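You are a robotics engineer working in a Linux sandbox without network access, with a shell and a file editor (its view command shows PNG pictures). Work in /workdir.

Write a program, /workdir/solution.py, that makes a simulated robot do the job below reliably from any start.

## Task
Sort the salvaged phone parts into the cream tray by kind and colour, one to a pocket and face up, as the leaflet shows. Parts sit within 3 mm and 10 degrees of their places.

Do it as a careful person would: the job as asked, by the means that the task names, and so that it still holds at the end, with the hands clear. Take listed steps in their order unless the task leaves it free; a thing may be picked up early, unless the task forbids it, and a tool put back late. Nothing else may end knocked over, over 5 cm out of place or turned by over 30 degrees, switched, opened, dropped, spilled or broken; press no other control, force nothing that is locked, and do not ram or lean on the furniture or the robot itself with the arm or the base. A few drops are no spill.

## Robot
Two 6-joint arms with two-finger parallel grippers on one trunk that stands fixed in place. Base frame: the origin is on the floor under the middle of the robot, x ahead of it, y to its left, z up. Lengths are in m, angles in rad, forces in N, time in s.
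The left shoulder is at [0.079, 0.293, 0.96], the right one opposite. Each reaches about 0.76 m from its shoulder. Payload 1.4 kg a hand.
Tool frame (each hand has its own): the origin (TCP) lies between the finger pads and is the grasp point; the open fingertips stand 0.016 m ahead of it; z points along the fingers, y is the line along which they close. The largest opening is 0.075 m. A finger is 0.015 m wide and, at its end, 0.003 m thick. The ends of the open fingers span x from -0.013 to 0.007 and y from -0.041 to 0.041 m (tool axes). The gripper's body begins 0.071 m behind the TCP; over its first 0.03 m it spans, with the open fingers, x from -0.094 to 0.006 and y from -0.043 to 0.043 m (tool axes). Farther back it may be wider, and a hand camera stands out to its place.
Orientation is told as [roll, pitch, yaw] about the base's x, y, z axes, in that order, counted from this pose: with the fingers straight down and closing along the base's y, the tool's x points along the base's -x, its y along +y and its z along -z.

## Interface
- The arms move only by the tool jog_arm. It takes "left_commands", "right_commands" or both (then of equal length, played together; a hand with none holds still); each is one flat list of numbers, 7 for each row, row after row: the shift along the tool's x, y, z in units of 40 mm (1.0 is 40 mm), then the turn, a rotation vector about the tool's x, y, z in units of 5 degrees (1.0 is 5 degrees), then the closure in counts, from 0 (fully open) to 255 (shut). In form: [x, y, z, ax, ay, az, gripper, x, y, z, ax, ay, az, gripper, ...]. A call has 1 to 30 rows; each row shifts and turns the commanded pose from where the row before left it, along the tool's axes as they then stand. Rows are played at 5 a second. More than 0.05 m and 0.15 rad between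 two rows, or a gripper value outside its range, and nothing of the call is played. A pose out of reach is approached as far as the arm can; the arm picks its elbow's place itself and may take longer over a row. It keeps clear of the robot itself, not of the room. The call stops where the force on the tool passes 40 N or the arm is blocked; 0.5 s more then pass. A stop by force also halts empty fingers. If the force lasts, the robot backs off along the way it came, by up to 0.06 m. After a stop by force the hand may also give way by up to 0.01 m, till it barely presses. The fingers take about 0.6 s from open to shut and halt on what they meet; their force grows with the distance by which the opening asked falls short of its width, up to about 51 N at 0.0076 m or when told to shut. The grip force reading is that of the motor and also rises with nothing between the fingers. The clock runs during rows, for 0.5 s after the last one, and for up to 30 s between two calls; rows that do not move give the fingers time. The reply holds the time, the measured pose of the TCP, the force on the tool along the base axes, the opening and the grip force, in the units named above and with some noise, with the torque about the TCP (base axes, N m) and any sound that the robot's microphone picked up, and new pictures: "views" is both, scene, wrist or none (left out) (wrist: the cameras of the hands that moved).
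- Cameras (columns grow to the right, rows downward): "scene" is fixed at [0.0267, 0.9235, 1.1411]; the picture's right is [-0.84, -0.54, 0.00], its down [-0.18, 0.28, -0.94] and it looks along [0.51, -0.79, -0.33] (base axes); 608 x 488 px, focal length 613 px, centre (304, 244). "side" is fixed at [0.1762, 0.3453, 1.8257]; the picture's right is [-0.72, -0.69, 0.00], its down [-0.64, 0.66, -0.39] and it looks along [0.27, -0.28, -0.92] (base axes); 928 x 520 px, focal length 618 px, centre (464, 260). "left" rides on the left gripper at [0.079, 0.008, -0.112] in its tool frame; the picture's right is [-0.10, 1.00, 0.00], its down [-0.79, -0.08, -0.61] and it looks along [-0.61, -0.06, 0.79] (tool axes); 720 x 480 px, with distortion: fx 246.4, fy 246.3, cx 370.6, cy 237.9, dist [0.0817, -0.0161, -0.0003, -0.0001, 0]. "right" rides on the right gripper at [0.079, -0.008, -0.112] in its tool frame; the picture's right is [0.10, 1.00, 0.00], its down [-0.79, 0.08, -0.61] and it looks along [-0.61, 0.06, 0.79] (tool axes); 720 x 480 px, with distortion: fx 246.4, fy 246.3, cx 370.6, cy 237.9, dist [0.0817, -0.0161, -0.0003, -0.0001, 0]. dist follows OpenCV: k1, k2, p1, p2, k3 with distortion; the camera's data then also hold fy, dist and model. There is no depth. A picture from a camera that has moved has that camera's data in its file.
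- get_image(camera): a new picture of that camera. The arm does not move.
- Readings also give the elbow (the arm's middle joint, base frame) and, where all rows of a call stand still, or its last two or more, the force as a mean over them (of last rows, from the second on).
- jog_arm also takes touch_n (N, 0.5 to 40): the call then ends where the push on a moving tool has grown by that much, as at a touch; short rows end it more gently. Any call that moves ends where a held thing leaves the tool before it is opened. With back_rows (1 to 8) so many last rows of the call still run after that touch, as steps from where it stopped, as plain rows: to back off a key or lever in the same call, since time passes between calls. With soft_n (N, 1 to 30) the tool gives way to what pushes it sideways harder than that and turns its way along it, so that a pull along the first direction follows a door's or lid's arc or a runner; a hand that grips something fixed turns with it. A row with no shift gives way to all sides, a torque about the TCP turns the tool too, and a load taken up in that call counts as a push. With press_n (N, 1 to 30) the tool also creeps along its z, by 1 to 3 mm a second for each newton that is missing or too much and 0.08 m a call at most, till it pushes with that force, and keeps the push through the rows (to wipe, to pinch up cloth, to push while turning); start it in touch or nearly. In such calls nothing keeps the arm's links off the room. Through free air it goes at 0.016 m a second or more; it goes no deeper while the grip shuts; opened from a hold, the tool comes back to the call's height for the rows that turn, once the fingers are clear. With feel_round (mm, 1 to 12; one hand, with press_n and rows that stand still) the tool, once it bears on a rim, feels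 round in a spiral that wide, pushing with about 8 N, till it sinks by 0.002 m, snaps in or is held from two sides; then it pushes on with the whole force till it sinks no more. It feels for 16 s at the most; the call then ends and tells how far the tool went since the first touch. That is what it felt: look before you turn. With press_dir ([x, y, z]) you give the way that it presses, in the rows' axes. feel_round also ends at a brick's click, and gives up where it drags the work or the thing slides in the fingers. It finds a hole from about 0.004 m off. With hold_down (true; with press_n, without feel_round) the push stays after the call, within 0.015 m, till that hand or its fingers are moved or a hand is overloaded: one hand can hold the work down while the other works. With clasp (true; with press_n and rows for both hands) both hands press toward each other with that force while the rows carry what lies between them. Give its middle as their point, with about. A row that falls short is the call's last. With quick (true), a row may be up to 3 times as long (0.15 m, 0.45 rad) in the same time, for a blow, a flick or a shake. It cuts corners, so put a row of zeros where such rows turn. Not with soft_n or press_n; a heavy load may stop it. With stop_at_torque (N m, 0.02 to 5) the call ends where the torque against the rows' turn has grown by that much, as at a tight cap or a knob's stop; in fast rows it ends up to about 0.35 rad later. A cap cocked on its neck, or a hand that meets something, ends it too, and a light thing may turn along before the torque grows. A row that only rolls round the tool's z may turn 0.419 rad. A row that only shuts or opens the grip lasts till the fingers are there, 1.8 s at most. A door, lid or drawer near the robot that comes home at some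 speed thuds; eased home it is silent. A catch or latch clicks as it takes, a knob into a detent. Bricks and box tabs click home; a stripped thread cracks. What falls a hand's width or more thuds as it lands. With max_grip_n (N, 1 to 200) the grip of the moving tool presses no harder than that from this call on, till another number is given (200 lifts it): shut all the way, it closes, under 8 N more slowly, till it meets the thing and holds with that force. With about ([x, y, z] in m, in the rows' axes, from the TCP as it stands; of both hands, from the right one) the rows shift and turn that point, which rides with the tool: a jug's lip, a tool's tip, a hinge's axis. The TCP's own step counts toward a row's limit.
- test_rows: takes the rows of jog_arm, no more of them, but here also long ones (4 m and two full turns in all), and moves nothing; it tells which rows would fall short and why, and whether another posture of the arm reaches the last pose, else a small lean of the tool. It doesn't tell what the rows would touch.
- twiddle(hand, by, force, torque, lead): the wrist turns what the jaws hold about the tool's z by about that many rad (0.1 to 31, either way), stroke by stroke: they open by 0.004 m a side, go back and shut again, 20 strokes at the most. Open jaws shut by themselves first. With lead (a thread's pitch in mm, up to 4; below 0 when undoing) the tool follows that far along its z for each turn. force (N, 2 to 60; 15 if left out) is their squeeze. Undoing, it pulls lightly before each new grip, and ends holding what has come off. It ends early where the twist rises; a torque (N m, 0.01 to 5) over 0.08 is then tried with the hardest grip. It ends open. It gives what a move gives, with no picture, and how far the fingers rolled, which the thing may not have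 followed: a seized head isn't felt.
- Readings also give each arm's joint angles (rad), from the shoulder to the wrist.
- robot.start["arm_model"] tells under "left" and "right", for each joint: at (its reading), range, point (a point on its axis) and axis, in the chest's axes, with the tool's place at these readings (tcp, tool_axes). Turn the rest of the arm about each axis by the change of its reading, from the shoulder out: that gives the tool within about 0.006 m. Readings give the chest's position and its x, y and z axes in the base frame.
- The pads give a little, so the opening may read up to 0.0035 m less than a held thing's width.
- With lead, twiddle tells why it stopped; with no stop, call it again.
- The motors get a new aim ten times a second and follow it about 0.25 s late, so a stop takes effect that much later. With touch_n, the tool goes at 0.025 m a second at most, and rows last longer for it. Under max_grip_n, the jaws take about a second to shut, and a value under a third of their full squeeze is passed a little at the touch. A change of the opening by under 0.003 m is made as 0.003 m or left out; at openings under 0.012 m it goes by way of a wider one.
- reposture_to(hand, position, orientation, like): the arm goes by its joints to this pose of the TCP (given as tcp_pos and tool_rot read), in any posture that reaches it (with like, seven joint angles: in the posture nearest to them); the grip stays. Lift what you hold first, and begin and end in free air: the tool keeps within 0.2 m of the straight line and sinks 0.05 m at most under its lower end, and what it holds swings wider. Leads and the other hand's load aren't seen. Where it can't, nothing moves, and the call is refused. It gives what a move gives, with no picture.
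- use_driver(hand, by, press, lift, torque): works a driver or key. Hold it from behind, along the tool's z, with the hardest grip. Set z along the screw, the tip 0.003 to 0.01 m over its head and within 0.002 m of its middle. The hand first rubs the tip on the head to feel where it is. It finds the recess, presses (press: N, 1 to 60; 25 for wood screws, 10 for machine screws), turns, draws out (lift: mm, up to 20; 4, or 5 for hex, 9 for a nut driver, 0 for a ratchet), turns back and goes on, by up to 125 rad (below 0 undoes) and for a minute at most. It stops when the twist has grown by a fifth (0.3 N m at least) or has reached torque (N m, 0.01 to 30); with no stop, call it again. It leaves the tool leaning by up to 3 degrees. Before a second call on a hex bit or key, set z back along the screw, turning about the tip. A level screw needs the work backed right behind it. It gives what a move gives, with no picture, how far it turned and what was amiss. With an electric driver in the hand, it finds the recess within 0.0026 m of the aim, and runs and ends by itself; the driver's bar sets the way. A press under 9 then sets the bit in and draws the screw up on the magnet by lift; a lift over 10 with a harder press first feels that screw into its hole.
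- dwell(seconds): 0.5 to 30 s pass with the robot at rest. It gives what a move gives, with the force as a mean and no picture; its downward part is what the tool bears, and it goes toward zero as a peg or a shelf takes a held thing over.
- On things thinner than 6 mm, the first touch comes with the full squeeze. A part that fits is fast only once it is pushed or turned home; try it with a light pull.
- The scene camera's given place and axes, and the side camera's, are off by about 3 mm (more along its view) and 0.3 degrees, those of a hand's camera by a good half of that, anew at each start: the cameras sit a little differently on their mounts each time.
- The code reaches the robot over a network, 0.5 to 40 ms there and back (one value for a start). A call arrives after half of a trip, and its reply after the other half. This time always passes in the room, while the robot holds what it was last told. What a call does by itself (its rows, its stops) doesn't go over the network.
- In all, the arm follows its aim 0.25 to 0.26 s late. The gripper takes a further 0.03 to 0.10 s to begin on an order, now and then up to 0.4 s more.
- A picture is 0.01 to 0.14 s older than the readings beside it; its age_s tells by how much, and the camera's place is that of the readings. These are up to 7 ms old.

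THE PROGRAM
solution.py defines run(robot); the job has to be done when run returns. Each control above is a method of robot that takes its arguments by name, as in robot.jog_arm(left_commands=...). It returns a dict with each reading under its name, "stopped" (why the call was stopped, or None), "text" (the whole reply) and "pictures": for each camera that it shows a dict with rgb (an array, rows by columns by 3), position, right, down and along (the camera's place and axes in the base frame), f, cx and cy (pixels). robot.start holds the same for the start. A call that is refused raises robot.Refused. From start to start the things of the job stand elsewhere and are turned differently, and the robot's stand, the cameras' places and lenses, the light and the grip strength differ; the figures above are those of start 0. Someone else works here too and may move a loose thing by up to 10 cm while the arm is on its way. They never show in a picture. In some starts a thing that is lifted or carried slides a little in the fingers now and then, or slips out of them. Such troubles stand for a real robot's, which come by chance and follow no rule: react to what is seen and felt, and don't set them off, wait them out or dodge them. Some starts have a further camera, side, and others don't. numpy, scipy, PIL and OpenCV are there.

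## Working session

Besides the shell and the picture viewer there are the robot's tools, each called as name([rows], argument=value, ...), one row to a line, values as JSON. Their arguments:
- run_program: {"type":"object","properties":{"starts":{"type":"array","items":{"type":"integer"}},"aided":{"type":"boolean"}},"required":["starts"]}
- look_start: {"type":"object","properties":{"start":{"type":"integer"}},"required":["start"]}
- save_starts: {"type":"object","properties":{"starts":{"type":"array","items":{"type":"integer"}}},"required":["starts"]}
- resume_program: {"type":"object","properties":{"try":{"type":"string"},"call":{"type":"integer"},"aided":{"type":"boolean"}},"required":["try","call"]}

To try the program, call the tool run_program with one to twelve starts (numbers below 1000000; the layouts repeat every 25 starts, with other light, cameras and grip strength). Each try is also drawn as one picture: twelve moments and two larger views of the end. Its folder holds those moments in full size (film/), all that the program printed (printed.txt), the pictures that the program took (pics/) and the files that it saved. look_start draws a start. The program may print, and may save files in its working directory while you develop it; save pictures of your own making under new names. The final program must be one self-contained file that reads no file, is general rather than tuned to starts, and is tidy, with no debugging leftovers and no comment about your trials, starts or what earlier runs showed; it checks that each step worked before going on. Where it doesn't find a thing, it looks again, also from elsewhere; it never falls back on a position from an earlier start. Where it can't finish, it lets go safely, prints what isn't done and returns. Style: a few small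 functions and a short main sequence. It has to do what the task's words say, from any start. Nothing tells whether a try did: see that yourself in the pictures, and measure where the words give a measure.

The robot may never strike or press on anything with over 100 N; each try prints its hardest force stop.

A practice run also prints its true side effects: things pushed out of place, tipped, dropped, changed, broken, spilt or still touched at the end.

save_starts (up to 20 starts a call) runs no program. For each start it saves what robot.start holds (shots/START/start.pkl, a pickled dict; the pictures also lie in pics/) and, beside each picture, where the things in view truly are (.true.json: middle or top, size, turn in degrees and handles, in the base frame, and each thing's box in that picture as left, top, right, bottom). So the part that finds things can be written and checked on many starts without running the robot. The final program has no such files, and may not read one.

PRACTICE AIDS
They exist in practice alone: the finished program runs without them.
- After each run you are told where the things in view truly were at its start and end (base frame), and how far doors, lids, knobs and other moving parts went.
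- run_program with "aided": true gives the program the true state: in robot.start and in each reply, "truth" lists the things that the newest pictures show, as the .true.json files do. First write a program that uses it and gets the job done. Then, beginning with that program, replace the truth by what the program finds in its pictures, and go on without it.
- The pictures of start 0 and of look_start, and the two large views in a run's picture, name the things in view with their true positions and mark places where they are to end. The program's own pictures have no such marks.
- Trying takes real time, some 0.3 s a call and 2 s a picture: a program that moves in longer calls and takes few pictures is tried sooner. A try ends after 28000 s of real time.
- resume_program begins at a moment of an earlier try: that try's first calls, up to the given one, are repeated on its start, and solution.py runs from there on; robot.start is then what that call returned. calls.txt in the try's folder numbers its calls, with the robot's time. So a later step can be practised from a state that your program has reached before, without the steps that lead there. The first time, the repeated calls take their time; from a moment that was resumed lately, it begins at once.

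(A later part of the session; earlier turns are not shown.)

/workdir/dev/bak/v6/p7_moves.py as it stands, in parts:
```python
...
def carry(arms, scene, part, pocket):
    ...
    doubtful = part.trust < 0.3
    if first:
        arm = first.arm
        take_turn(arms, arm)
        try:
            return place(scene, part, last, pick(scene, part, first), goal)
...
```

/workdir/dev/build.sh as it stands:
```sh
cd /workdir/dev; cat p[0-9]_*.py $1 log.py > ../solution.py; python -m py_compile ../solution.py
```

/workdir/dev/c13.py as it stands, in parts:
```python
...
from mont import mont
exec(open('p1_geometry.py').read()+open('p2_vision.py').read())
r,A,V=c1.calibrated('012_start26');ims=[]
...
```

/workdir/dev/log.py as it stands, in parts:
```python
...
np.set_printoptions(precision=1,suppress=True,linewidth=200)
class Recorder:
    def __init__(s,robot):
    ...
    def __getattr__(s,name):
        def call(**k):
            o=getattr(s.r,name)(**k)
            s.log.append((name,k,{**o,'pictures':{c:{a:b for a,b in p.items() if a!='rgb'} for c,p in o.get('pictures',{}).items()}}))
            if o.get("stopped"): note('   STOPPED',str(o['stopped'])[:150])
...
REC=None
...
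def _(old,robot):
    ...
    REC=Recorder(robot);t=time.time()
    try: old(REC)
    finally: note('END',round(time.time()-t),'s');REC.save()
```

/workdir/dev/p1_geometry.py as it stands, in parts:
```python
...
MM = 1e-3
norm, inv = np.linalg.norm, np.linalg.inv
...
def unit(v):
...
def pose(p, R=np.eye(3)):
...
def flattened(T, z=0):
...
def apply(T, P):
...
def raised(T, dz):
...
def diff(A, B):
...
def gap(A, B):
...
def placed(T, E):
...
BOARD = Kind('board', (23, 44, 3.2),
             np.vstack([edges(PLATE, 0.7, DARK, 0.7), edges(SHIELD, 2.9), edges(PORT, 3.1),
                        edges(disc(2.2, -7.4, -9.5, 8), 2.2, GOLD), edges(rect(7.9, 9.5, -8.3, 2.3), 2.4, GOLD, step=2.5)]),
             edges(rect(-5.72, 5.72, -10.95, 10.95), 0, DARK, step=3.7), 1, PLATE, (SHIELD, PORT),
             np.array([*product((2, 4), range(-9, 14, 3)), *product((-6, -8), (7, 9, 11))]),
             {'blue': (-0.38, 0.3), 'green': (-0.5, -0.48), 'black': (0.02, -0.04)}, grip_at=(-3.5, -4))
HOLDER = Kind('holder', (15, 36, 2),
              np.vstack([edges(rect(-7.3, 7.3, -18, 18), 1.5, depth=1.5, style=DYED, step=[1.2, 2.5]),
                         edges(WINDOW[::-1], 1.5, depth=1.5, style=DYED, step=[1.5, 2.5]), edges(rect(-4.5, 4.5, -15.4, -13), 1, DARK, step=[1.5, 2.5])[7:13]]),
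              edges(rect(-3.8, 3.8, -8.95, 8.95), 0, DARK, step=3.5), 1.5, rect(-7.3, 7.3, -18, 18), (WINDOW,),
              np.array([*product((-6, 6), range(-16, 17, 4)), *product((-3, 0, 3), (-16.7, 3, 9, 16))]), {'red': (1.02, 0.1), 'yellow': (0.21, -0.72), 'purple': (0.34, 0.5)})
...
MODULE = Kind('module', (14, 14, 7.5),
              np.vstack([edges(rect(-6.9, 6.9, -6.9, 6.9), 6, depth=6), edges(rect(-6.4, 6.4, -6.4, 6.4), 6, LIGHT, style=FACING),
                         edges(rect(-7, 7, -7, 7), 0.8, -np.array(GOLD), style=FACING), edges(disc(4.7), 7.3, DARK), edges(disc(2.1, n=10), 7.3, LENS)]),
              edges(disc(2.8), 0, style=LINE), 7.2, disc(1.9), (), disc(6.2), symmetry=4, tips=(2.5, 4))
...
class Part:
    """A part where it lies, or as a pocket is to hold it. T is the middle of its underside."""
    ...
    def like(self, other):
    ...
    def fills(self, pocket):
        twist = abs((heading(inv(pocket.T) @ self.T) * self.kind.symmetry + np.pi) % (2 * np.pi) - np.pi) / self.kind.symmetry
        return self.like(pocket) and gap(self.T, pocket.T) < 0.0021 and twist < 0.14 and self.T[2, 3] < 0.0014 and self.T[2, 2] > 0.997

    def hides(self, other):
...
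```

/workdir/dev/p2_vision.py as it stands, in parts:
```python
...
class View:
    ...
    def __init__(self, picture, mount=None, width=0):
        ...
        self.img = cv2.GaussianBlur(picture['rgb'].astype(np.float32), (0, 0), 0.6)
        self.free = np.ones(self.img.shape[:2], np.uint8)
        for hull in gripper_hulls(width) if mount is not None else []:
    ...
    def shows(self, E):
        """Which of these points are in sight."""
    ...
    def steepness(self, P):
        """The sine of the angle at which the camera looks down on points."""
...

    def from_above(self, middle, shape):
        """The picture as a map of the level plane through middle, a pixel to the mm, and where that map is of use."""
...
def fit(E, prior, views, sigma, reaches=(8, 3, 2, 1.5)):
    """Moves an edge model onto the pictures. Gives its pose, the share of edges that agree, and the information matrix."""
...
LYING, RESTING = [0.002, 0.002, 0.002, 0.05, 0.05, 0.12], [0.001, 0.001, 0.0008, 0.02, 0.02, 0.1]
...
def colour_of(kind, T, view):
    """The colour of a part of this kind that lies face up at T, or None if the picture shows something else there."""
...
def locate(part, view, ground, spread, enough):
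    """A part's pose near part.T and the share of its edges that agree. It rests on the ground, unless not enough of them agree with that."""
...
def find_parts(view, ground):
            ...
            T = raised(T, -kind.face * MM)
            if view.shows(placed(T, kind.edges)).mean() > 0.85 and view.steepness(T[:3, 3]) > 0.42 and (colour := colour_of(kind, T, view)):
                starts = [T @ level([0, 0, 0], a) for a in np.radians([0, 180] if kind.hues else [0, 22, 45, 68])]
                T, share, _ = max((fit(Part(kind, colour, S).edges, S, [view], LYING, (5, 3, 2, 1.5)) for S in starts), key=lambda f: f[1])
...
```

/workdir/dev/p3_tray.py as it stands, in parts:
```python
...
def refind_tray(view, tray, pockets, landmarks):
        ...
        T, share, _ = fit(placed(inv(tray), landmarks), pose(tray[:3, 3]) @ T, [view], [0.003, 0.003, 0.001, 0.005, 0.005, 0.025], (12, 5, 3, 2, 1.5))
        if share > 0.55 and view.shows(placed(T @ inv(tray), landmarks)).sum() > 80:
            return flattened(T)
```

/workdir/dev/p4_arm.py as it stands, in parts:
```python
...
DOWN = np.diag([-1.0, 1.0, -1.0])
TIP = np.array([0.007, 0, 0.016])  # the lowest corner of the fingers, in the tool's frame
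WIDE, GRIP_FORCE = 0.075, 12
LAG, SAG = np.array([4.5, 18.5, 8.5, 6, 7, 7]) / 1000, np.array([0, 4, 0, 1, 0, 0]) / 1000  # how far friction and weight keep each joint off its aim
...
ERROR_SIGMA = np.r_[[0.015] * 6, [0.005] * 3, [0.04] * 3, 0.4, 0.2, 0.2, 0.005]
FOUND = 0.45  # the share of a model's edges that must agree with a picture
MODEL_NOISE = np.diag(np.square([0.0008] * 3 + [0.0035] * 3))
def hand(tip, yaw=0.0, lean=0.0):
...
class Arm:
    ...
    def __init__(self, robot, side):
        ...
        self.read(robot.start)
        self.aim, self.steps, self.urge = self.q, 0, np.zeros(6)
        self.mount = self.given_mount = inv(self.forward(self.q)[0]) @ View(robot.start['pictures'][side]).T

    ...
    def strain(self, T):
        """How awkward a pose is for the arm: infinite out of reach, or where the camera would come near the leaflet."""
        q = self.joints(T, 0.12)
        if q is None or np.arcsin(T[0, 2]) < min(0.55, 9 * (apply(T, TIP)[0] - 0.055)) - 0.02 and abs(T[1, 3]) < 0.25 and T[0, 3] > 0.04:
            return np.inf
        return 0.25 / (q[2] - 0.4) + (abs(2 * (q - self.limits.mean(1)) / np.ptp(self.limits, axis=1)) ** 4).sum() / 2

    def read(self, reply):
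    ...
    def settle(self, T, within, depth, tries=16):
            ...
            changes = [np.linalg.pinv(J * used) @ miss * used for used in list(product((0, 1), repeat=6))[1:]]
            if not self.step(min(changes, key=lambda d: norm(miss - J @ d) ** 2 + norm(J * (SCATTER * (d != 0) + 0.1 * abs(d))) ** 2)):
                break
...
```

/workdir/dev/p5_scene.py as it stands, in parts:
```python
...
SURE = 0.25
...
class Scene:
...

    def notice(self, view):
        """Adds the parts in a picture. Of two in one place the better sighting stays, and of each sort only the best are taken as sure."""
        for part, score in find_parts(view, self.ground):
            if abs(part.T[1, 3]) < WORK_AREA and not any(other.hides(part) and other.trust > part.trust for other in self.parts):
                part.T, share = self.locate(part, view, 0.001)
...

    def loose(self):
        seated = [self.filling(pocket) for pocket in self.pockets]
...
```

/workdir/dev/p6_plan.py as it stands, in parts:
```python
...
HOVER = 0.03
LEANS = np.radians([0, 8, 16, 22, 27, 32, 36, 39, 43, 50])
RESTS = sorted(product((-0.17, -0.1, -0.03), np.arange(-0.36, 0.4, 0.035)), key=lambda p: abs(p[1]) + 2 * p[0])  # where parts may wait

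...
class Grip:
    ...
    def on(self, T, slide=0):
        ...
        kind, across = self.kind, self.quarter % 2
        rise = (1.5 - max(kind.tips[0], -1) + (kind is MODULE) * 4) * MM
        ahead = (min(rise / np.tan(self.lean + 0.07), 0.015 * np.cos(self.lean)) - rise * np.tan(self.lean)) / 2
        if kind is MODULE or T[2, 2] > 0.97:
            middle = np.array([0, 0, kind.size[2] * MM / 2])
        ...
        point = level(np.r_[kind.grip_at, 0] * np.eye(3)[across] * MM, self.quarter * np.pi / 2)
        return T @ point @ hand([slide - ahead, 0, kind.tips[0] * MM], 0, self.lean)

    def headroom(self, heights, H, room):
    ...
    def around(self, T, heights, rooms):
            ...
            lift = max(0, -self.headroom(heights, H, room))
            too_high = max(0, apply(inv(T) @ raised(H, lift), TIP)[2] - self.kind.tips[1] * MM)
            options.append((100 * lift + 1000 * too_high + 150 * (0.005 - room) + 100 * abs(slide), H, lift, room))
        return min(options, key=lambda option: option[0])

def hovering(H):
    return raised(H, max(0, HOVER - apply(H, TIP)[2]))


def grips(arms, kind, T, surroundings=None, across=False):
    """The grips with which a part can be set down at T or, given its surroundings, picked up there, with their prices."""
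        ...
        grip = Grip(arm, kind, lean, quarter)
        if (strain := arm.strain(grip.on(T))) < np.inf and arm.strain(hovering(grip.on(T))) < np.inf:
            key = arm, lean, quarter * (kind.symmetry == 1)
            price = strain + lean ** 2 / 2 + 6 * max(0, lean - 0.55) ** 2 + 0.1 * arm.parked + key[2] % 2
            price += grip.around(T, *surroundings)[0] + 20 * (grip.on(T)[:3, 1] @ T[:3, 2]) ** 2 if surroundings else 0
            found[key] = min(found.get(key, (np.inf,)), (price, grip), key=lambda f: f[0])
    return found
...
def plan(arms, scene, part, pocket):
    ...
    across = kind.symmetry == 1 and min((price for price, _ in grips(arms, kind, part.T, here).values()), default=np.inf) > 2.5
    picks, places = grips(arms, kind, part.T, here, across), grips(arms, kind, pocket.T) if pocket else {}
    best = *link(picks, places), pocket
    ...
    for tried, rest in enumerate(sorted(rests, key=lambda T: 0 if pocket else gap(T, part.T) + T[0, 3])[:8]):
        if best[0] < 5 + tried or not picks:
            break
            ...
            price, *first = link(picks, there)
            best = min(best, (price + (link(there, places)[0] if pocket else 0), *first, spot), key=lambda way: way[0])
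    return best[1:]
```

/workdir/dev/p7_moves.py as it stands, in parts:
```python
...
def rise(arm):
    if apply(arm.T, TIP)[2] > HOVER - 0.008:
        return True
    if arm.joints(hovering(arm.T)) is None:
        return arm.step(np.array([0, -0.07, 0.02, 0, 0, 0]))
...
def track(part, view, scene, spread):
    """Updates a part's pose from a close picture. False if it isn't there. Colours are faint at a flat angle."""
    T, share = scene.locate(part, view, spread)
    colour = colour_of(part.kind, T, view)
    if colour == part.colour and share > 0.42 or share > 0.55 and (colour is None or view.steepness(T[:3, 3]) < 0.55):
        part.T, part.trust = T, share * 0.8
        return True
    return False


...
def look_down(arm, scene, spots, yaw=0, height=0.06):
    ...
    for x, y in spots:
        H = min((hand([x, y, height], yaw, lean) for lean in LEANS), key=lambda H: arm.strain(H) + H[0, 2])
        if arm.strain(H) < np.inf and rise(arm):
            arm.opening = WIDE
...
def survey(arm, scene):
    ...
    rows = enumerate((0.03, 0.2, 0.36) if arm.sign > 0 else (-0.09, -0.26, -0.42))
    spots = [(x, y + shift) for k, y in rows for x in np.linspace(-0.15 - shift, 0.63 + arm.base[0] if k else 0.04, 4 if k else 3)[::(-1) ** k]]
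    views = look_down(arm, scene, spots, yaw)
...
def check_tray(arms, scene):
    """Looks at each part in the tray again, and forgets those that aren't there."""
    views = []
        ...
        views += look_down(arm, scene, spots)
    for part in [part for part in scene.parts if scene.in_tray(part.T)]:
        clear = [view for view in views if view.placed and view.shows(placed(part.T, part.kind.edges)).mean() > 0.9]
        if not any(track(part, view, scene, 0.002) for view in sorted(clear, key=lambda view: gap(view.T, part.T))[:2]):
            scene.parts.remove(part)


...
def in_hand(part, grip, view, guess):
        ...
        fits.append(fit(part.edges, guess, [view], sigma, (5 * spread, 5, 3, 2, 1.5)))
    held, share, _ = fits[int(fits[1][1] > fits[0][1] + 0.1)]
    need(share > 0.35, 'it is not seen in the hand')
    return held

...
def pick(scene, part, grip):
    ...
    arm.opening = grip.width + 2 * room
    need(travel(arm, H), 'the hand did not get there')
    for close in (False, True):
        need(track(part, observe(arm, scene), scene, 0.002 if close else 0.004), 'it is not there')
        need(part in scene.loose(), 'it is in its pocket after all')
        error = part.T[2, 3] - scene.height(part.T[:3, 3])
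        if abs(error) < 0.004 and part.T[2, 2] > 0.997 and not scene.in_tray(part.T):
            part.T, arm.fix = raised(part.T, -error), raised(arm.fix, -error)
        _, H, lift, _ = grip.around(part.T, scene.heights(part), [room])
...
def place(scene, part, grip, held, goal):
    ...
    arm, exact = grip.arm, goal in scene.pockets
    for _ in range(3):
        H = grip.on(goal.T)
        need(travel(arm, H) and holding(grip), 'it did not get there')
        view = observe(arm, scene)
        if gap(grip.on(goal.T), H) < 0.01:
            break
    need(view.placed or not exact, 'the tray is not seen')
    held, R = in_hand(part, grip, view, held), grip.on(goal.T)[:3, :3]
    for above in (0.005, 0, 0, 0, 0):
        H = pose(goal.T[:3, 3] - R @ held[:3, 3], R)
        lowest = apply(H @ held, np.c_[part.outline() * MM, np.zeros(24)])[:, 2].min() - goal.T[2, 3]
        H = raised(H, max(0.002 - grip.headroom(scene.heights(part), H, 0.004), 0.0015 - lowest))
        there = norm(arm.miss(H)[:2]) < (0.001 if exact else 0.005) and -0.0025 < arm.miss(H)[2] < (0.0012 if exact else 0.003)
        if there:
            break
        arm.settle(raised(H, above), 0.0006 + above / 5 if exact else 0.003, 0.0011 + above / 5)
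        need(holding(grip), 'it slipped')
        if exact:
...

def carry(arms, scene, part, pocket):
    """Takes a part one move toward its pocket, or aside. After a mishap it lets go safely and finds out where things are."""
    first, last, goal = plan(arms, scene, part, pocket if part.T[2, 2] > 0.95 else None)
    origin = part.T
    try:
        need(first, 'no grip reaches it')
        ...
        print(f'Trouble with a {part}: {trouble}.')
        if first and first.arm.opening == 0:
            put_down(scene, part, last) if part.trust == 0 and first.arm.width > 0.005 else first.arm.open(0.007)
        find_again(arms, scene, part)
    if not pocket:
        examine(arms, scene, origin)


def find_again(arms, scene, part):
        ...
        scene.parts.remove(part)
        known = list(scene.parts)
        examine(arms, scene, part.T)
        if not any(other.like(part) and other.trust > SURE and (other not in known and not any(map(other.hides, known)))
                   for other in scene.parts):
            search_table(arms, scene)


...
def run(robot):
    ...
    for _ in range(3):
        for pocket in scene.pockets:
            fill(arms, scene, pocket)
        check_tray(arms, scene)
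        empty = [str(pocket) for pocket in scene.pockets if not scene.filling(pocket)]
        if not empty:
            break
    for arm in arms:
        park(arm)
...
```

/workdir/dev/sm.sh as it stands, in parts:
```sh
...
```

```bash
cd /workdir/dev; python - <<'E'
def sub(f,*pairs):
    s=open(f).read()
    for a,b in zip(pairs[::2],pairs[1::2]):
        assert s.count(a)==1,(f,a,s.count(a))
        s=s.replace(a,b)
    open(f,'w').write(s)
sub('p1_geometry.py',
"""        return self.like(pocket) and gap(self.T, pocket.T) < 0.0021 and twist < 0.14 and self.T[2, 3] < 0.0014 and self.T[2, 2] > 0.997
""","""        square = twist < 0.14 or self.kind is MODULE  # a module's turn is hard to see, but twisted it can't get down between the walls
        return self.like(pocket) and square and gap(self.T, pocket.T) < 0.0021 and self.T[2, 3] < 0.0014 and self.T[2, 2] > 0.997
""")
sub('p3_tray.py',"if share > 0.55 and view.shows","if share > 0.48 and view.shows")
sub('p4_arm.py',
"""TIP = np.array([0.007, 0, 0.016])  # the lowest corner of the fingers, in the tool's frame
""","""TIP, CAMERA = np.array([0.007, 0, 0.016]), np.array([0.079, 0, -0.112])  # the fingers' foremost corner and the camera, in the tool's frame
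BULK = np.array([(x, y, z) for x, z in ((0.06, -0.15), (-0.1, -0.1)) for y in (-0.02, 0.02)])  # what comes nearest to the trunk
""",
"FOUND = 0.45","FOUND = 0.42",
"""        self.aim, self.steps, self.urge = self.q, 0, np.zeros(6)
""","""        self.aim, self.steps, self.urge, self.mishaps = self.q, 0, np.zeros(6), []
""",
"""        \"\"\"How awkward a pose is for the arm: infinite out of reach, or where the camera would come near the leaflet.\"\"\"
        q = self.joints(T, 0.12)
        if q is None or np.arcsin(T[0, 2]) < min(0.55, 9 * (apply(T, TIP)[0] - 0.055)) - 0.02 and abs(T[1, 3]) < 0.25 and T[0, 3] > 0.04:
            return np.inf
        return 0.25 / (q[2] - 0.4) + (abs(2 * (q - self.limits.mean(1)) / np.ptp(self.limits, axis=1)) ** 4).sum() / 2
""","""        \"\"\"How awkward a pose is: infinite near the leaflet or the trunk and out of reach, and higher where something went wrong before.\"\"\"
        beyond = apply(T, TIP)[0] - 0.055
        near_leaflet = abs(T[1, 3]) < 0.25 and np.arcsin(T[0, 2]) < min(0.53, max(9 * beyond, 4 * beyond) - 0.02)
        if near_leaflet or (apply(T, BULK) - self.base)[:, 0].min() < 0.2 or (q := self.joints(T, 0.12)) is None:
            return np.inf
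        limits = (abs(2 * (q - self.limits.mean(1)) / np.ptp(self.limits, axis=1)) ** 4).sum() / 2
        return limits + 0.25 / (q[2] - 0.4) + sum(np.exp(-norm(diff(T, M) * [20, 20, 0, 4, 4, 4]) ** 2) / 2 for M in self.mishaps)
""",
"norm(J * (SCATTER * (d != 0) + 0.1 * abs(d))) ** 2","norm(J * (SCATTER * (d != 0) + 0.1 * abs(d))) ** 2 / 2")
sub('p5_scene.py',
"""        for part, score in find_parts(view, self.ground):
""","""        for part, score in self.seated_unknown(view) + find_parts(view, self.ground):
""",
"""    def notice(self, view):""","""    def seated_unknown(self, view):
        \"\"\"Parts that seem to lie in pockets that were taken for empty, as find_parts gives them.\"\"\"
        pockets = [pocket for pocket in self.pockets if not self.filling(pocket) and view.shows_well(pocket)]
        shares = [fit(pocket.edges, pocket.T, [view], RESTING, (5, 3, 2, 1.5))[1] for pocket in pockets]
        return [(replace(pocket, trust=share ** 2), share) for pocket, share in zip(pockets, shares) if share > 0.5]

    def notice(self, view):""",
"""    def loose(self):""","""    def count(self, part):
        return sum(other.like(part) and other.trust > SURE for other in self.parts)

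    def loose(self):""")
sub('p2_vision.py',
"""    def from_above(self""","""    def shows_well(self, part):
        return self.shows(placed(part.T, part.kind.edges)).mean() > 0.85 and self.steepness(part.T[:3, 3]) > 0.42

    def from_above(self""",
"""            if view.shows(placed(T, kind.edges)).mean() > 0.85 and view.steepness(T[:3, 3]) > 0.42 and (colour := colour_of(kind, T, view)):
""","""            if view.shows_well(Part(kind, None, T)) and (colour := colour_of(kind, T, view)):
""",
"""        self.free = np.ones(""","""        self.placed, self.free = False, np.ones(""")
sub('p6_plan.py',
"""LEANS = np.radians([0, 8, 16, 22, 27, 32, 36, 39, 43, 50])
RESTS = sorted(product((-0.17, -0.1, -0.03),""","""LEANS = np.radians([-27, -20, -12, 0, 8, 16, 22, 27, 32, 36, 39, 43, 50])
PAD = np.array([(0.007 - u * (0.015 + 0.022 * t), 0, 0.016 - 0.001 * u - 0.029 * t)
                for u in np.linspace(0, 1, 31) for t in np.linspace(0, 0.4, 25)])  # the end of a finger's pad, in the tool's frame
RESTS = sorted(product((-0.155, -0.1, -0.03),""",
"""        rise = (1.5 - max(kind.tips[0], -1) + (kind is MODULE) * 4) * MM
        ahead = (min(rise / np.tan(self.lean + 0.07), 0.015 * np.cos(self.lean)) - rise * np.tan(self.lean)) / 2
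""","""        H = hand([0, 0, 0], 0, self.lean)
        x, _, z = apply(H, PAD).T
        touching = x[z < z.min() + (3 if kind is MODULE else 2.5) * MM]
""",
"""        return T @ point @ hand([slide - ahead, 0, kind.tips[0] * MM], 0, self.lean)
""","""        return T @ point @ pose([slide - (touching.min() + touching.max()) / 2, 0, kind.tips[0] * MM - z.min()]) @ H
""",
"""            too_high = max(0, apply(inv(T) @ raised(H, lift), TIP)[2] - self.kind.tips[1] * MM)
""","""            too_high = max(0, apply(inv(T) @ raised(H, lift), PAD)[:, 2].min() - self.kind.tips[1] * MM)
""",
"""def hovering(H):
    return raised(H, max(0, HOVER - apply(H, TIP)[2]))
""","""def hovering(H):
    \"\"\"The pose over H in which the fingers are clear of everything and the camera has a fair view of what lies under them.\"\"\"
    return raised(H, max(0, HOVER - apply(H, PAD)[:, 2].min(), 0.1 - apply(H, CAMERA)[2]))
""",
"""def grips(arms, kind, T, surroundings=None, across=False):""","""def grips(arms, kind, T, surroundings=None, across=False, exact=False):""",
"""        if (strain := arm.strain(grip.on(T))) < np.inf and arm.strain(hovering(grip.on(T))) < np.inf:
            key = arm, lean, quarter * (kind.symmetry == 1)
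            price = strain + lean ** 2 / 2 + 6 * max(0, lean - 0.55) ** 2 + 0.1 * arm.parked + key[2] % 2
            price += grip.around(T, *surroundings)[0] + 20 * (grip.on(T)[:3, 1] @ T[:3, 2]) ** 2 if surroundings else 0
""","""        H = grip.on(T)
        if (strain := arm.strain(H)) < np.inf and arm.strain(hovering(H)) < np.inf:
            key = arm, lean, quarter * (kind.symmetry == 1)
            price = strain + lean ** 2 / 2 + 0.4 * (lean < 0) + (3 + 12 * exact) * max(0, lean - 0.62) + 0.1 * arm.parked + key[2] % 2
            if surroundings:
                face_on = unit(apply(hovering(H), CAMERA) - T[:3, 3]) @ T[:3, 2]
                price += grip.around(T, *surroundings)[0] + 20 * (H[:3, 1] @ T[:3, 2]) ** 2 + 10 * max(0, 0.55 - face_on)
""",
"""grips(arms, kind, pocket.T) if pocket else {}""","""grips(arms, kind, pocket.T, exact=True) if pocket else {}""",
"if best[0] < 5 + tried or not picks","if best[0] < 3.5 + tried or not picks",
"""            best = min(best, (price + (link(there, places)[0] if pocket else 0), *first, spot)""","""            best = min(best, (price + (link(there, places)[0] + 0.5 if pocket else 0), *first, spot)""")
sub('p7_moves.py',
"""    if apply(arm.T, TIP)[2] > HOVER - 0.008:
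        return True
""","""    if (hovering(arm.T) - arm.T)[2, 3] < 0.008:
        return True
""",
"""    \"\"\"Updates a part's pose from a close picture. False if it isn't there. Colours are faint at a flat angle.\"\"\"
    T, share = scene.locate(part, view, spread)
    colour = colour_of(part.kind, T, view)
    if colour == part.colour and share > 0.42 or share > 0.55 and (colour is None or view.steepness(T[:3, 3]) < 0.55):
        part.T, part.trust = T, share * 0.8
        return True
    return False
""","""    \"\"\"Updates a part's pose from a close picture. False if it isn't there. Glare may take its colour away, but gives it no other.\"\"\"
    T, share = scene.locate(part, view, spread)
    found = share > (0.45 if part.kind is MODULE else 0.38) and colour_of(part.kind, T, view) in (part.colour, 'black', None)
    if found:
        part.T, part.trust = T, share * 0.8
    return found
""",
"""        H = min((hand([x, y, height], yaw, lean) for lean in LEANS), key=lambda H: arm.strain(H) + H[0, 2])
""","""        poses = [hovering(hand([max(x, arm.base[0] + 0.26), y, height], yaw, lean)) for lean in LEANS[LEANS >= 0]]
        H = min(poses, key=lambda H: arm.strain(H) + H[0, 2])
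""",
"np.linspace(-0.15 - shift,","np.linspace(-0.17 - shift,",
"""    for part in [part for part in scene.parts if scene.in_tray(part.T)]:
        clear = [view for view in views if view.placed and view.shows(placed(part.T, part.kind.edges)).mean() > 0.9]
        if not any(track(part, view, scene, 0.002) for view in sorted(clear, key=lambda view: gap(view.T, part.T))[:2]):
            scene.parts.remove(part)
""","""    for pocket in scene.pockets:
        part = scene.filling(pocket)
        clear = sorted((view for view in views if view.placed and view.shows_well(pocket)), key=lambda view: gap(view.T, pocket.T))
        if part and not any(track(part, view, scene, 0.001) and part.fills(pocket) for view in clear[:3]):
            scene.parts.remove(part)
            examine(arms, scene, pocket.T)
""",
"""Looks at each part in the tray again, and forgets those that aren't there.""","""Looks at each seated part again, and more closely where that leaves a doubt.""",
"""    held, share, _ = fits[int(fits[1][1] > fits[0][1] + 0.1)]
    need(share > 0.35, 'it is not seen in the hand')
""","""    held, share, _ = fits[int(fits[1][1] > max(0.5, fits[0][1] + 0.12))]
    need(share > 0.22, 'it is not seen in the hand')
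""",
"""    need(travel(arm, H), 'the hand did not get there')
    for close in (False, True):
        need(track(part, observe(arm, scene), scene, 0.002 if close else 0.004), 'it is not there')
        need(part in scene.loose(), 'it is in its pocket after all')
""","""    need(travel(arm, H), 'the hand did not get there')
    need(track(part, observe(arm, scene), scene, 0.004), 'it is not there')
    need(part in scene.loose(), 'it is in its pocket after all')
    for close in (False, True):
        if close and unit(apply(arm.T, CAMERA) - part.T[:3, 3]) @ part.T[:3, 2] > 0.45:
            track(part, observe(arm, scene), scene, 0.002)
""",
"""    for _ in range(3):
        H = grip.on(goal.T)
        need(travel(arm, H) and holding(grip), 'it did not get there')
        view = observe(arm, scene)
        if gap(grip.on(goal.T), H) < 0.01:
            break
    need(view.placed or not exact, 'the tray is not seen')
""","""    for higher in (0, 0.02, 0.04):
        H = raised(hovering(grip.on(goal.T)), higher)
        need(travel(arm, H) and holding(grip), 'it did not get there')
        view = observe(arm, scene)
        if seen := not exact or view.placed and gap(grip.on(goal.T), H) < 0.01:
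            break
    need(seen, 'the tray is not seen')
""",
"""    for above in (0.005, 0, 0, 0, 0):
""","""    for attempt in range(6):
        above, within = 0.005 * (attempt == 0), 0.0009 + 0.0001 * attempt if exact else 0.005
""",
"max(0.002 - grip.headroom(scene.heights(part), H, 0.004), 0.0015 - lowest)","max(0.0025 - grip.headroom(scene.heights(part), H, 0.004), 0.002 - lowest)",
"""        there = norm(arm.miss(H)[:2]) < (0.001 if exact else 0.005) and -0.0025 < arm.miss(H)[2] < (0.0012 if exact else 0.003)
        if there:
            break
        arm.settle(raised(H, above), 0.0006 + above / 5 if exact else 0.003, 0.0011 + above / 5)
""","""        if there := norm(arm.miss(H)[:2]) < within and abs(arm.miss(H)[2]) < (0.002 if exact else 0.003):
            break
        arm.settle(raised(H, above), 0.6 * within + above / 5, 0.0012 + above / 5)
""",
"""        if first and first.arm.opening == 0:
            put_down(scene, part, last) if part.trust == 0 and first.arm.width > 0.005 else first.arm.open(0.007)
        find_again(arms, scene, part)
""","""        if first:
            give_up(scene, part, last)
        find_again(arms, scene, part)
""",
"""def carry(arms""","""def give_up(scene, part, grip):
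    \"\"\"Frees the hand after a mishap, and notes its pose so that the next try goes another way.\"\"\"
    arm = grip.arm
    arm.mishaps.append(arm.T)
    if arm.opening == 0 and part.trust == 0 and arm.width > 0.005:
        put_down(scene, part, grip)
    elif arm.opening == 0:
        part.T = flattened(arm.T @ pose(TIP))
        arm.open(0.007)


def carry(arms""",
"""        known = list(scene.parts)
        examine(arms, scene, part.T)
        if not any(other.like(part) and other.trust > SURE and (other not in known and not any(map(other.hides, known)))
                   for other in scene.parts):
            search_table(arms, scene)
""","""        known = scene.count(part)
        examine(arms, scene, part.T)
        if scene.count(part) <= known:
            search_table(arms, scene)
""",
"""    origin = part.T
    try:""","""    origin = part.T
    try:""",
"""        find_again(arms, scene, part)
    if not pocket:
        examine(arms, scene, origin)
""","""        find_again(arms, scene, part)
    if not pocket and gap(part.T, origin) > 0.01:
        examine(arms, scene, origin)
""")
sub('log.py',"""            o=getattr(s.r,name)(**k)
""","""            if len(s.log)>1500: raise Cut()
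            o=getattr(s.r,name)(**k)
""","class Recorder:","class Cut(Exception): pass\nclass Recorder:",
"""    try: old(REC)
""","""    try: old(REC)
    except Cut: print('CUT')
""")
E
cat > l11.py <<'E'
from lib import *
import importlib.util
for kind in (BOARD,HOLDER,MODULE):
    for lean in LEANS:
        g=Grip(None,kind,lean,0);H=g.on(np.eye(4));rise = (1.5 - max(kind.tips[0], -1) + (kind is MODULE) * 4) * MM
        ahead = (min(rise / np.tan(lean + 0.07), 0.015 * np.cos(lean)) - rise * np.tan(lean)) / 2
        print(kind.name,round(np.degrees(lean)),apply(H,TIP)*1e3,round((kind.grip_at[0]*MM-ahead)*1e3,1),round(apply(hovering(H),TIP)[2]*1e3))
t=time.time()
for _ in range(100): g.on(np.eye(4))
print(time.time()-t)
E
python l11.py
```

```text
board -27 [-17.    0.    3.4] -1.2 36
board -20 [-15.6   0.    1.7] 0.4 34
board -12 [-12.3   0.   -0.4] 5.1 32
board 0 [-11.5   0.   -2.5] -11.0 30
board 8 [-9.2  0.  -2.5] -9.2 30
board 16 [-6.5  0.  -2.5] -6.6 30
board 22 [-5.5  0.  -2.5] -5.6 30
board 27 [-4.9  0.  -2.5] -4.9 30
board 32 [-4.4  0.  -2.5] -4.4 30
board 36 [-4.   0.  -2.5] -4.1 39
board 39 [-3.9  0.  -2.5] -3.8 46
board 43 [-3.4  0.  -2.5] -3.5 55
board 50 [-2.9  0.  -2.5] -2.9 73
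holder -27 [-13.5   0.    3.4] 2.3 36
holder -20 [-12.1   0.    1.7] 3.9 34
holder -12 [-8.8  0.  -0.4] 8.6 32
holder 0 [-8.1  0.  -2.5] -7.5 30
holder 8 [-5.7  0.  -2.5] -5.7 30
holder 16 [-3.   0.  -2.5] -3.1 30
holder 22 [-2.   0.  -2.5] -2.1 30
holder 27 [-1.4  0.  -2.5] -1.4 30
holder 32 [-0.9  0.  -2.5] -0.9 30
holder 36 [-0.5  0.  -2.5] -0.6 39
holder 39 [-0.4  0.  -2.5] -0.3 46
holder 43 [ 0.1  0.  -2.5] 0.0 55
holder 50 [ 0.6  0.  -2.5] 0.6 73
module -27 [-13.4   0.    8.4] 2.8 36
module -20 [-11.7   0.    6.7] 4.7 34
module -12 [-9.   0.   4.6] 10.4 32
module 0 [-8.2  0.   2.5] -7.5 30
module 8 [-6.9  0.   2.5] -6.8 30
module 16 [-3.6  0.   2.5] -3.7 30
module 22 [-2.4  0.   2.5] -2.5 30
module 27 [-1.7  0.   2.5] -1.7 30
module 32 [-1.1  0.   2.5] -1.1 30
module 36 [-0.7  0.   2.5] -0.7 39
module 39 [-0.4  0.   2.5] -0.4 46
module 43 [-0.1  0.   2.5] 0.0 55
module 50 [0.6 0.  2.5] 0.7 73
0.011796236038208008
```

```bash
cd /workdir/dev; sed -i 's|\*\* 2) / 2 for M in self.mishaps|** 2) * 0.7 for M in self.mishaps|' p4_arm.py; grep -n "mishaps" p4_arm.py; sh build.sh
```

```text
38:        self.aim, self.steps, self.urge, self.mishaps = self.q, 0, np.zeros(6), []
90:        return limits + 0.25 / (q[2] - 0.4) + sum(np.exp(-norm(diff(T, M) * [20, 20, 0, 4, 4, 4]) ** 2) * 0.7 for M in self.mishaps)
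```

run_program(starts=[62,60])

```text
start 62: the program ran to its end; ended at 1238 s after 745 calls; force stops 0; side effects: none; picture: runs/026_start62/film.png
truly, at the start (base frame, m): charge port board middle [0.454, -0.273, 0.732], turned 77.0 degrees; charge port board middle [0.519, -0.275, 0.732], turned -108.0 degrees; charge port board middle [0.485, 0.446, 0.732], turned 99.0 degrees; charge port board middle [0.547, 0.444, 0.732], turned 99.0 degrees; charge port board middle [0.486, 0.354, 0.732], turned -86.0 degrees; charge port board middle [0.362, 0.45, 0.732], turned -98.0 degrees; dual sim holder middle [0.393, -0.179, 0.731], turned -93.0 degrees; dual sim holder middle [0.46, -0.181, 0.731], turned 90.0 degrees; dual sim holder middle [0.392, -0.273, 0.731], turned 86.0 degrees; dual sim holder middle [0.303, 0.452, 0.731], turned -113.0 degrees; dual sim holder middle [0.523, -0.182, 0.731], turned -102.0 degrees; dual sim holder middle [0.542, 0.352, 0.731], turned 73.0 degrees; camera bezel middle [0.275, -0.178, 0.731], turned -109.0 degrees; camera module middle [0.209, 0.06, 0.724], turned -116.0 degrees; camera bezel middle [0.268, -0.27, 0.731], turned -79.0 degrees; camera module middle [0.541, -0.146, 0.727], turned 117.0 degrees
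truly, at the end (base frame, m): charge port board middle [0.477, 0.21, 0.729], turned -89.0 degrees; charge port board middle [0.516, 0.21, 0.729], turned -89.0 degrees; charge port board middle [0.477, 0.11, 0.729], turned -89.0 degrees; charge port board middle [0.516, 0.109, 0.729], turned -90.0 degrees; charge port board middle [0.516, 0.009, 0.729], turned -90.0 degrees; charge port board middle [0.478, 0.009, 0.729], turned -89.0 degrees; dual sim holder middle [0.422, 0.045, 0.728], turned -90.0 degrees; dual sim holder middle [0.422, -0.014, 0.728], turned -89.0 degrees; dual sim holder middle [0.387, 0.045, 0.728], turned -89.0 degrees; dual sim holder middle [0.387, -0.014, 0.728], turned -89.0 degrees; dual sim holder middle [0.353, 0.045, 0.728], turned -91.0 degrees; dual sim holder middle [0.352, -0.014, 0.728], turned -91.0 degrees; camera bezel middle [0.363, 0.153, 0.728], turned 0.0 degrees; camera module middle [0.412, 0.208, 0.731], turned 1.0 degrees; camera bezel middle [0.362, 0.107, 0.728], turned 91.0 degrees; camera module middle [0.361, 0.207, 0.731], turned -179.0 degrees
Trouble with a red holder: it did not get there.
Trouble with a red holder: it slipped.
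All parts are in their pockets.

start 60: the program ran to its end; ended at 2609 s after 1209 calls; force stops 0; side effects: none; picture: runs/026_start60/film.png
truly, at the start (base frame, m): charge port board middle [0.565, -0.362, 0.732], turned 75.0 degrees; charge port board middle [0.63, -0.367, 0.732], turned -110.0 degrees; charge port board middle [0.569, 0.361, 0.732], turned 101.0 degrees; charge port board middle [0.632, 0.361, 0.732], turned 101.0 degrees; charge port board middle [0.574, 0.269, 0.732], turned -84.0 degrees; charge port board middle [0.446, 0.36, 0.732], turned -96.0 degrees; dual sim holder middle [0.508, -0.267, 0.731], turned -95.0 degrees; dual sim holder middle [0.575, -0.271, 0.731], turned 87.0 degrees; dual sim holder middle [0.503, -0.36, 0.731], turned 84.0 degrees; dual sim holder middle [0.388, 0.362, 0.736], turned -115.0 degrees; dual sim holder middle [0.637, -0.274, 0.731], turned -104.0 degrees; dual sim holder middle [0.63, 0.269, 0.731], turned 75.0 degrees; camera bezel middle [0.39, -0.26, 0.731], turned -111.0 degrees; camera module middle [0.343, 0.089, 0.724], turned 174.0 degrees; camera bezel middle [0.38, -0.352, 0.731], turned -81.0 degrees; camera module middle [0.673, -0.376, 0.726], turned 111.0 degrees
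truly, at the end (base frame, m): charge port board middle [0.616, 0.11, 0.729], turned -91.0 degrees; charge port board middle [0.576, 0.11, 0.729], turned -91.0 degrees; charge port board middle [0.577, 0.01, 0.729], turned -90.0 degrees; charge port board middle [0.617, 0.01, 0.729], turned -92.0 degrees; charge port board middle [0.615, -0.09, 0.729], turned -91.0 degrees; charge port board middle [0.576, -0.09, 0.729], turned -89.0 degrees; dual sim holder middle [0.522, -0.054, 0.728], turned -89.0 degrees; dual sim holder middle [0.522, -0.114, 0.728], turned -88.0 degrees; dual sim holder middle [0.487, -0.056, 0.728], turned -90.0 degrees; dual sim holder middle [0.487, -0.114, 0.728], turned -89.0 degrees; dual sim holder middle [0.452, -0.055, 0.728], turned -89.0 degrees; dual sim holder middle [0.452, -0.114, 0.728], turned -91.0 degrees; camera bezel middle [0.461, 0.053, 0.728], turned -90.0 degrees; camera module middle [0.512, 0.145, 0.731], turned -179.0 degrees; camera bezel middle [0.46, 0.006, 0.728], turned -90.0 degrees; camera module middle [0.461, 0.145, 0.731], turned -179.0 degrees
Trouble with a blue board: it is not there.
Trouble with a green board: it is not where it was put.
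Trouble with a module: it is not where it was put.
Trouble with a module: it is not there.
Trouble with a module: it is not there.
Trouble with a module: it is not there.
Trouble with a module: it is not there.
Trouble with a module: it is not there.
Trouble with a module: it is not there.
Trouble with a module: it is not there.
Trouble with a module: the fingers missed it.
Trouble with a module: it is not there.
Not done: no module in its pocket.
```

```bash
cd /workdir/dev; ./sm.sh '026*' 70; grep FINAL ../runs/026_start62/notes.txt | sed 's/  */ /g'
```

```text
== /workdir/runs/026_start60
3 SURVEY left
29 SURVEY right
72 FAILED it is not there
72 EXAMINE [-153. -13. -6.9]
203 FAILED it is not where it was put
203 EXAMINE [-154. -11.6 -7. ]
438 FAILED it is not where it was put
438 EXAMINE [-154.7 164.8 -7. ]
444 SURVEY left
467 SURVEY right
489 EXAMINE [-133.1 368.4 -2.3]
737 EXAMINE [-46.7 -79.5 3. ]
749 FAILED it is not there
749 EXAMINE [-13.8 -81.4 2.9]
759 FAILED it is not there
759 EXAMINE [69.2 -3.5 9.8]
766 SURVEY left
789 SURVEY right
813 FAILED it is not there
813 EXAMINE [-46.9 -133.7 -0. ]
819 SURVEY right
842 SURVEY left
866 FAILED it is not there
866 EXAMINE [-81.6 -139.9 2.2]
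876 FAILED it is not there
876 EXAMINE [-46.4 -133.4 2. ]
887 FAILED it is not there
887 EXAMINE [-43.8 -135. -0.1]
895 SURVEY right
918 SURVEY left
942 FAILED it is not there
942 EXAMINE [47.7 18.4 -7.6]
946 SURVEY left
970 SURVEY right
998 FAILED the fingers missed it
999 EXAMINE [-51.3 -133.5 0. ]
1006 SURVEY right
1029 SURVEY left
1051 EXAMINE [64.6 80.2 3.1]
1058 CHECK
1072 FINAL module module [-0.3 38.4 0.1 -1.5 2.9 -3114. ] 0.53 False
1072 EXAMINE [70.4 114.8 2.8]
1079 EXAMINE [37.2 -15.1 0.3]
1083 SURVEY left
1106 SURVEY right
1130 FAILED it is not there
1130 EXAMINE [47.8 18.7 -7.4]
1136 TRAY MOVED [0.9 0. 0. 0. 0. -2.9]
1136 SURVEY left
1159 SURVEY right
1181 CHECK
1194 FINAL module module [-0.4 38.1 0.2 -6.5 -6.5 -3128.8] 0.54 False
1194 CHECK
1208 FINAL module module [-0.4 38.2 0.1 -7.3 -1.5 -3131.6] 0.53 False
1209 END 1749 s
== /workdir/runs/026_start62
3 SURVEY left
31 SURVEY right
249 EXAMINE [39.3 279.1 -3.5]
351 STOPPED stopped in row 12 (left hand): the held thing left the tool; the commanded pose is now the measure
351 go failed False [-86. 70.1 5. 13.5 57. -947.2]
351 FAILED it did not get there
356 EXAMINE [-153.5 -79. -7. ]
373 STOPPED stopped in row 6 (left hand): the held thing left the tool; the commanded pose is now the measured
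373 go failed False [1.7 -1.7 0.7 -5.6 -6.6 -1.1]
373 FAILED it slipped
374 EXAMINE [-136.1 -38.5 0. ]
730 CHECK
745 END 655 s
744 FINAL blue board blue board [-0.5 -0.3 0.3 -0.1 2. 12.5] 0.63 True
744 FINAL blue board blue board [-0.7 0.2 0.3 2.8 -1.9 14. ] 0.63 True
744 FINAL green board green board [ 0.1 -0.9 -0.1 -0.9 -2.6 2.1] 0.66 True
744 FINAL green board green board [-0.7 -0.1 0.2 -2. -1.8 3. ] 0.63 True
744 FINAL black board black board [ 0.4 -0.8 0.1 4.6 2.9 3.9] 0.56 True
744 FINAL black board black board [ 0.8 -0.6 0. 1.9 4.3 14.5] 0.64 True
744 FINAL red holder red holder [ -0.4 -0.3 -0.1 -7.7 -14. -0.6] 0.65 True
744 FINAL red holder red holder [ -0.3 -0.4 0.9 -14.4 -15.4 9.5] 0.59 True
744 FINAL yellow holder yellow holder [ -0.5 -0.3 0.2 0.7 -12.8 10.6] 0.56 True
744 FINAL yellow holder yellow holder [-0.7 -0.5 0.6 -1.8 -7.4 18.3] 0.59 True
744 FINAL purple holder purple holder [ 0.3 -0.1 -0. -6.7 -7.4 -27.1] 0.56 True
744 FINAL purple holder purple holder [ -0.8 0.5 0.6 -5.1 -8.3 -21.5] 0.63 True
744 FINAL bezel bezel [-1.2 -0.2 0.3 0.7 1. -3.3] 0.64 True
744 FINAL bezel bezel [-0.8 0.2 0.1 1.4 -3.1 -3.6] 0.63 True
744 FINAL bezel bezel [ 1. 0.2 0.1 7.1 -2.2 1580.7] 0.63 True
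744 FINAL bezel bezel [ 0.1 0.3 0.1 -9.7 4.5 -3126.2] 0.62 True
744 FINAL module module [-0.4 -0.1 0.2 -1.3 -2.7 66. ] 0.58 True
744 FINAL module module [ -0.3 1.1 0.3 17.9 -4.8 -3131.9] 0.61 True
744 FINAL module module [ 0.2 0.6 0. -1.7 -6.6 -2.2] 0.66 True
744 FINAL module module [ -0.6 -0.8 0.1 -3.5 0.3 1588.8] 0.49 True
```

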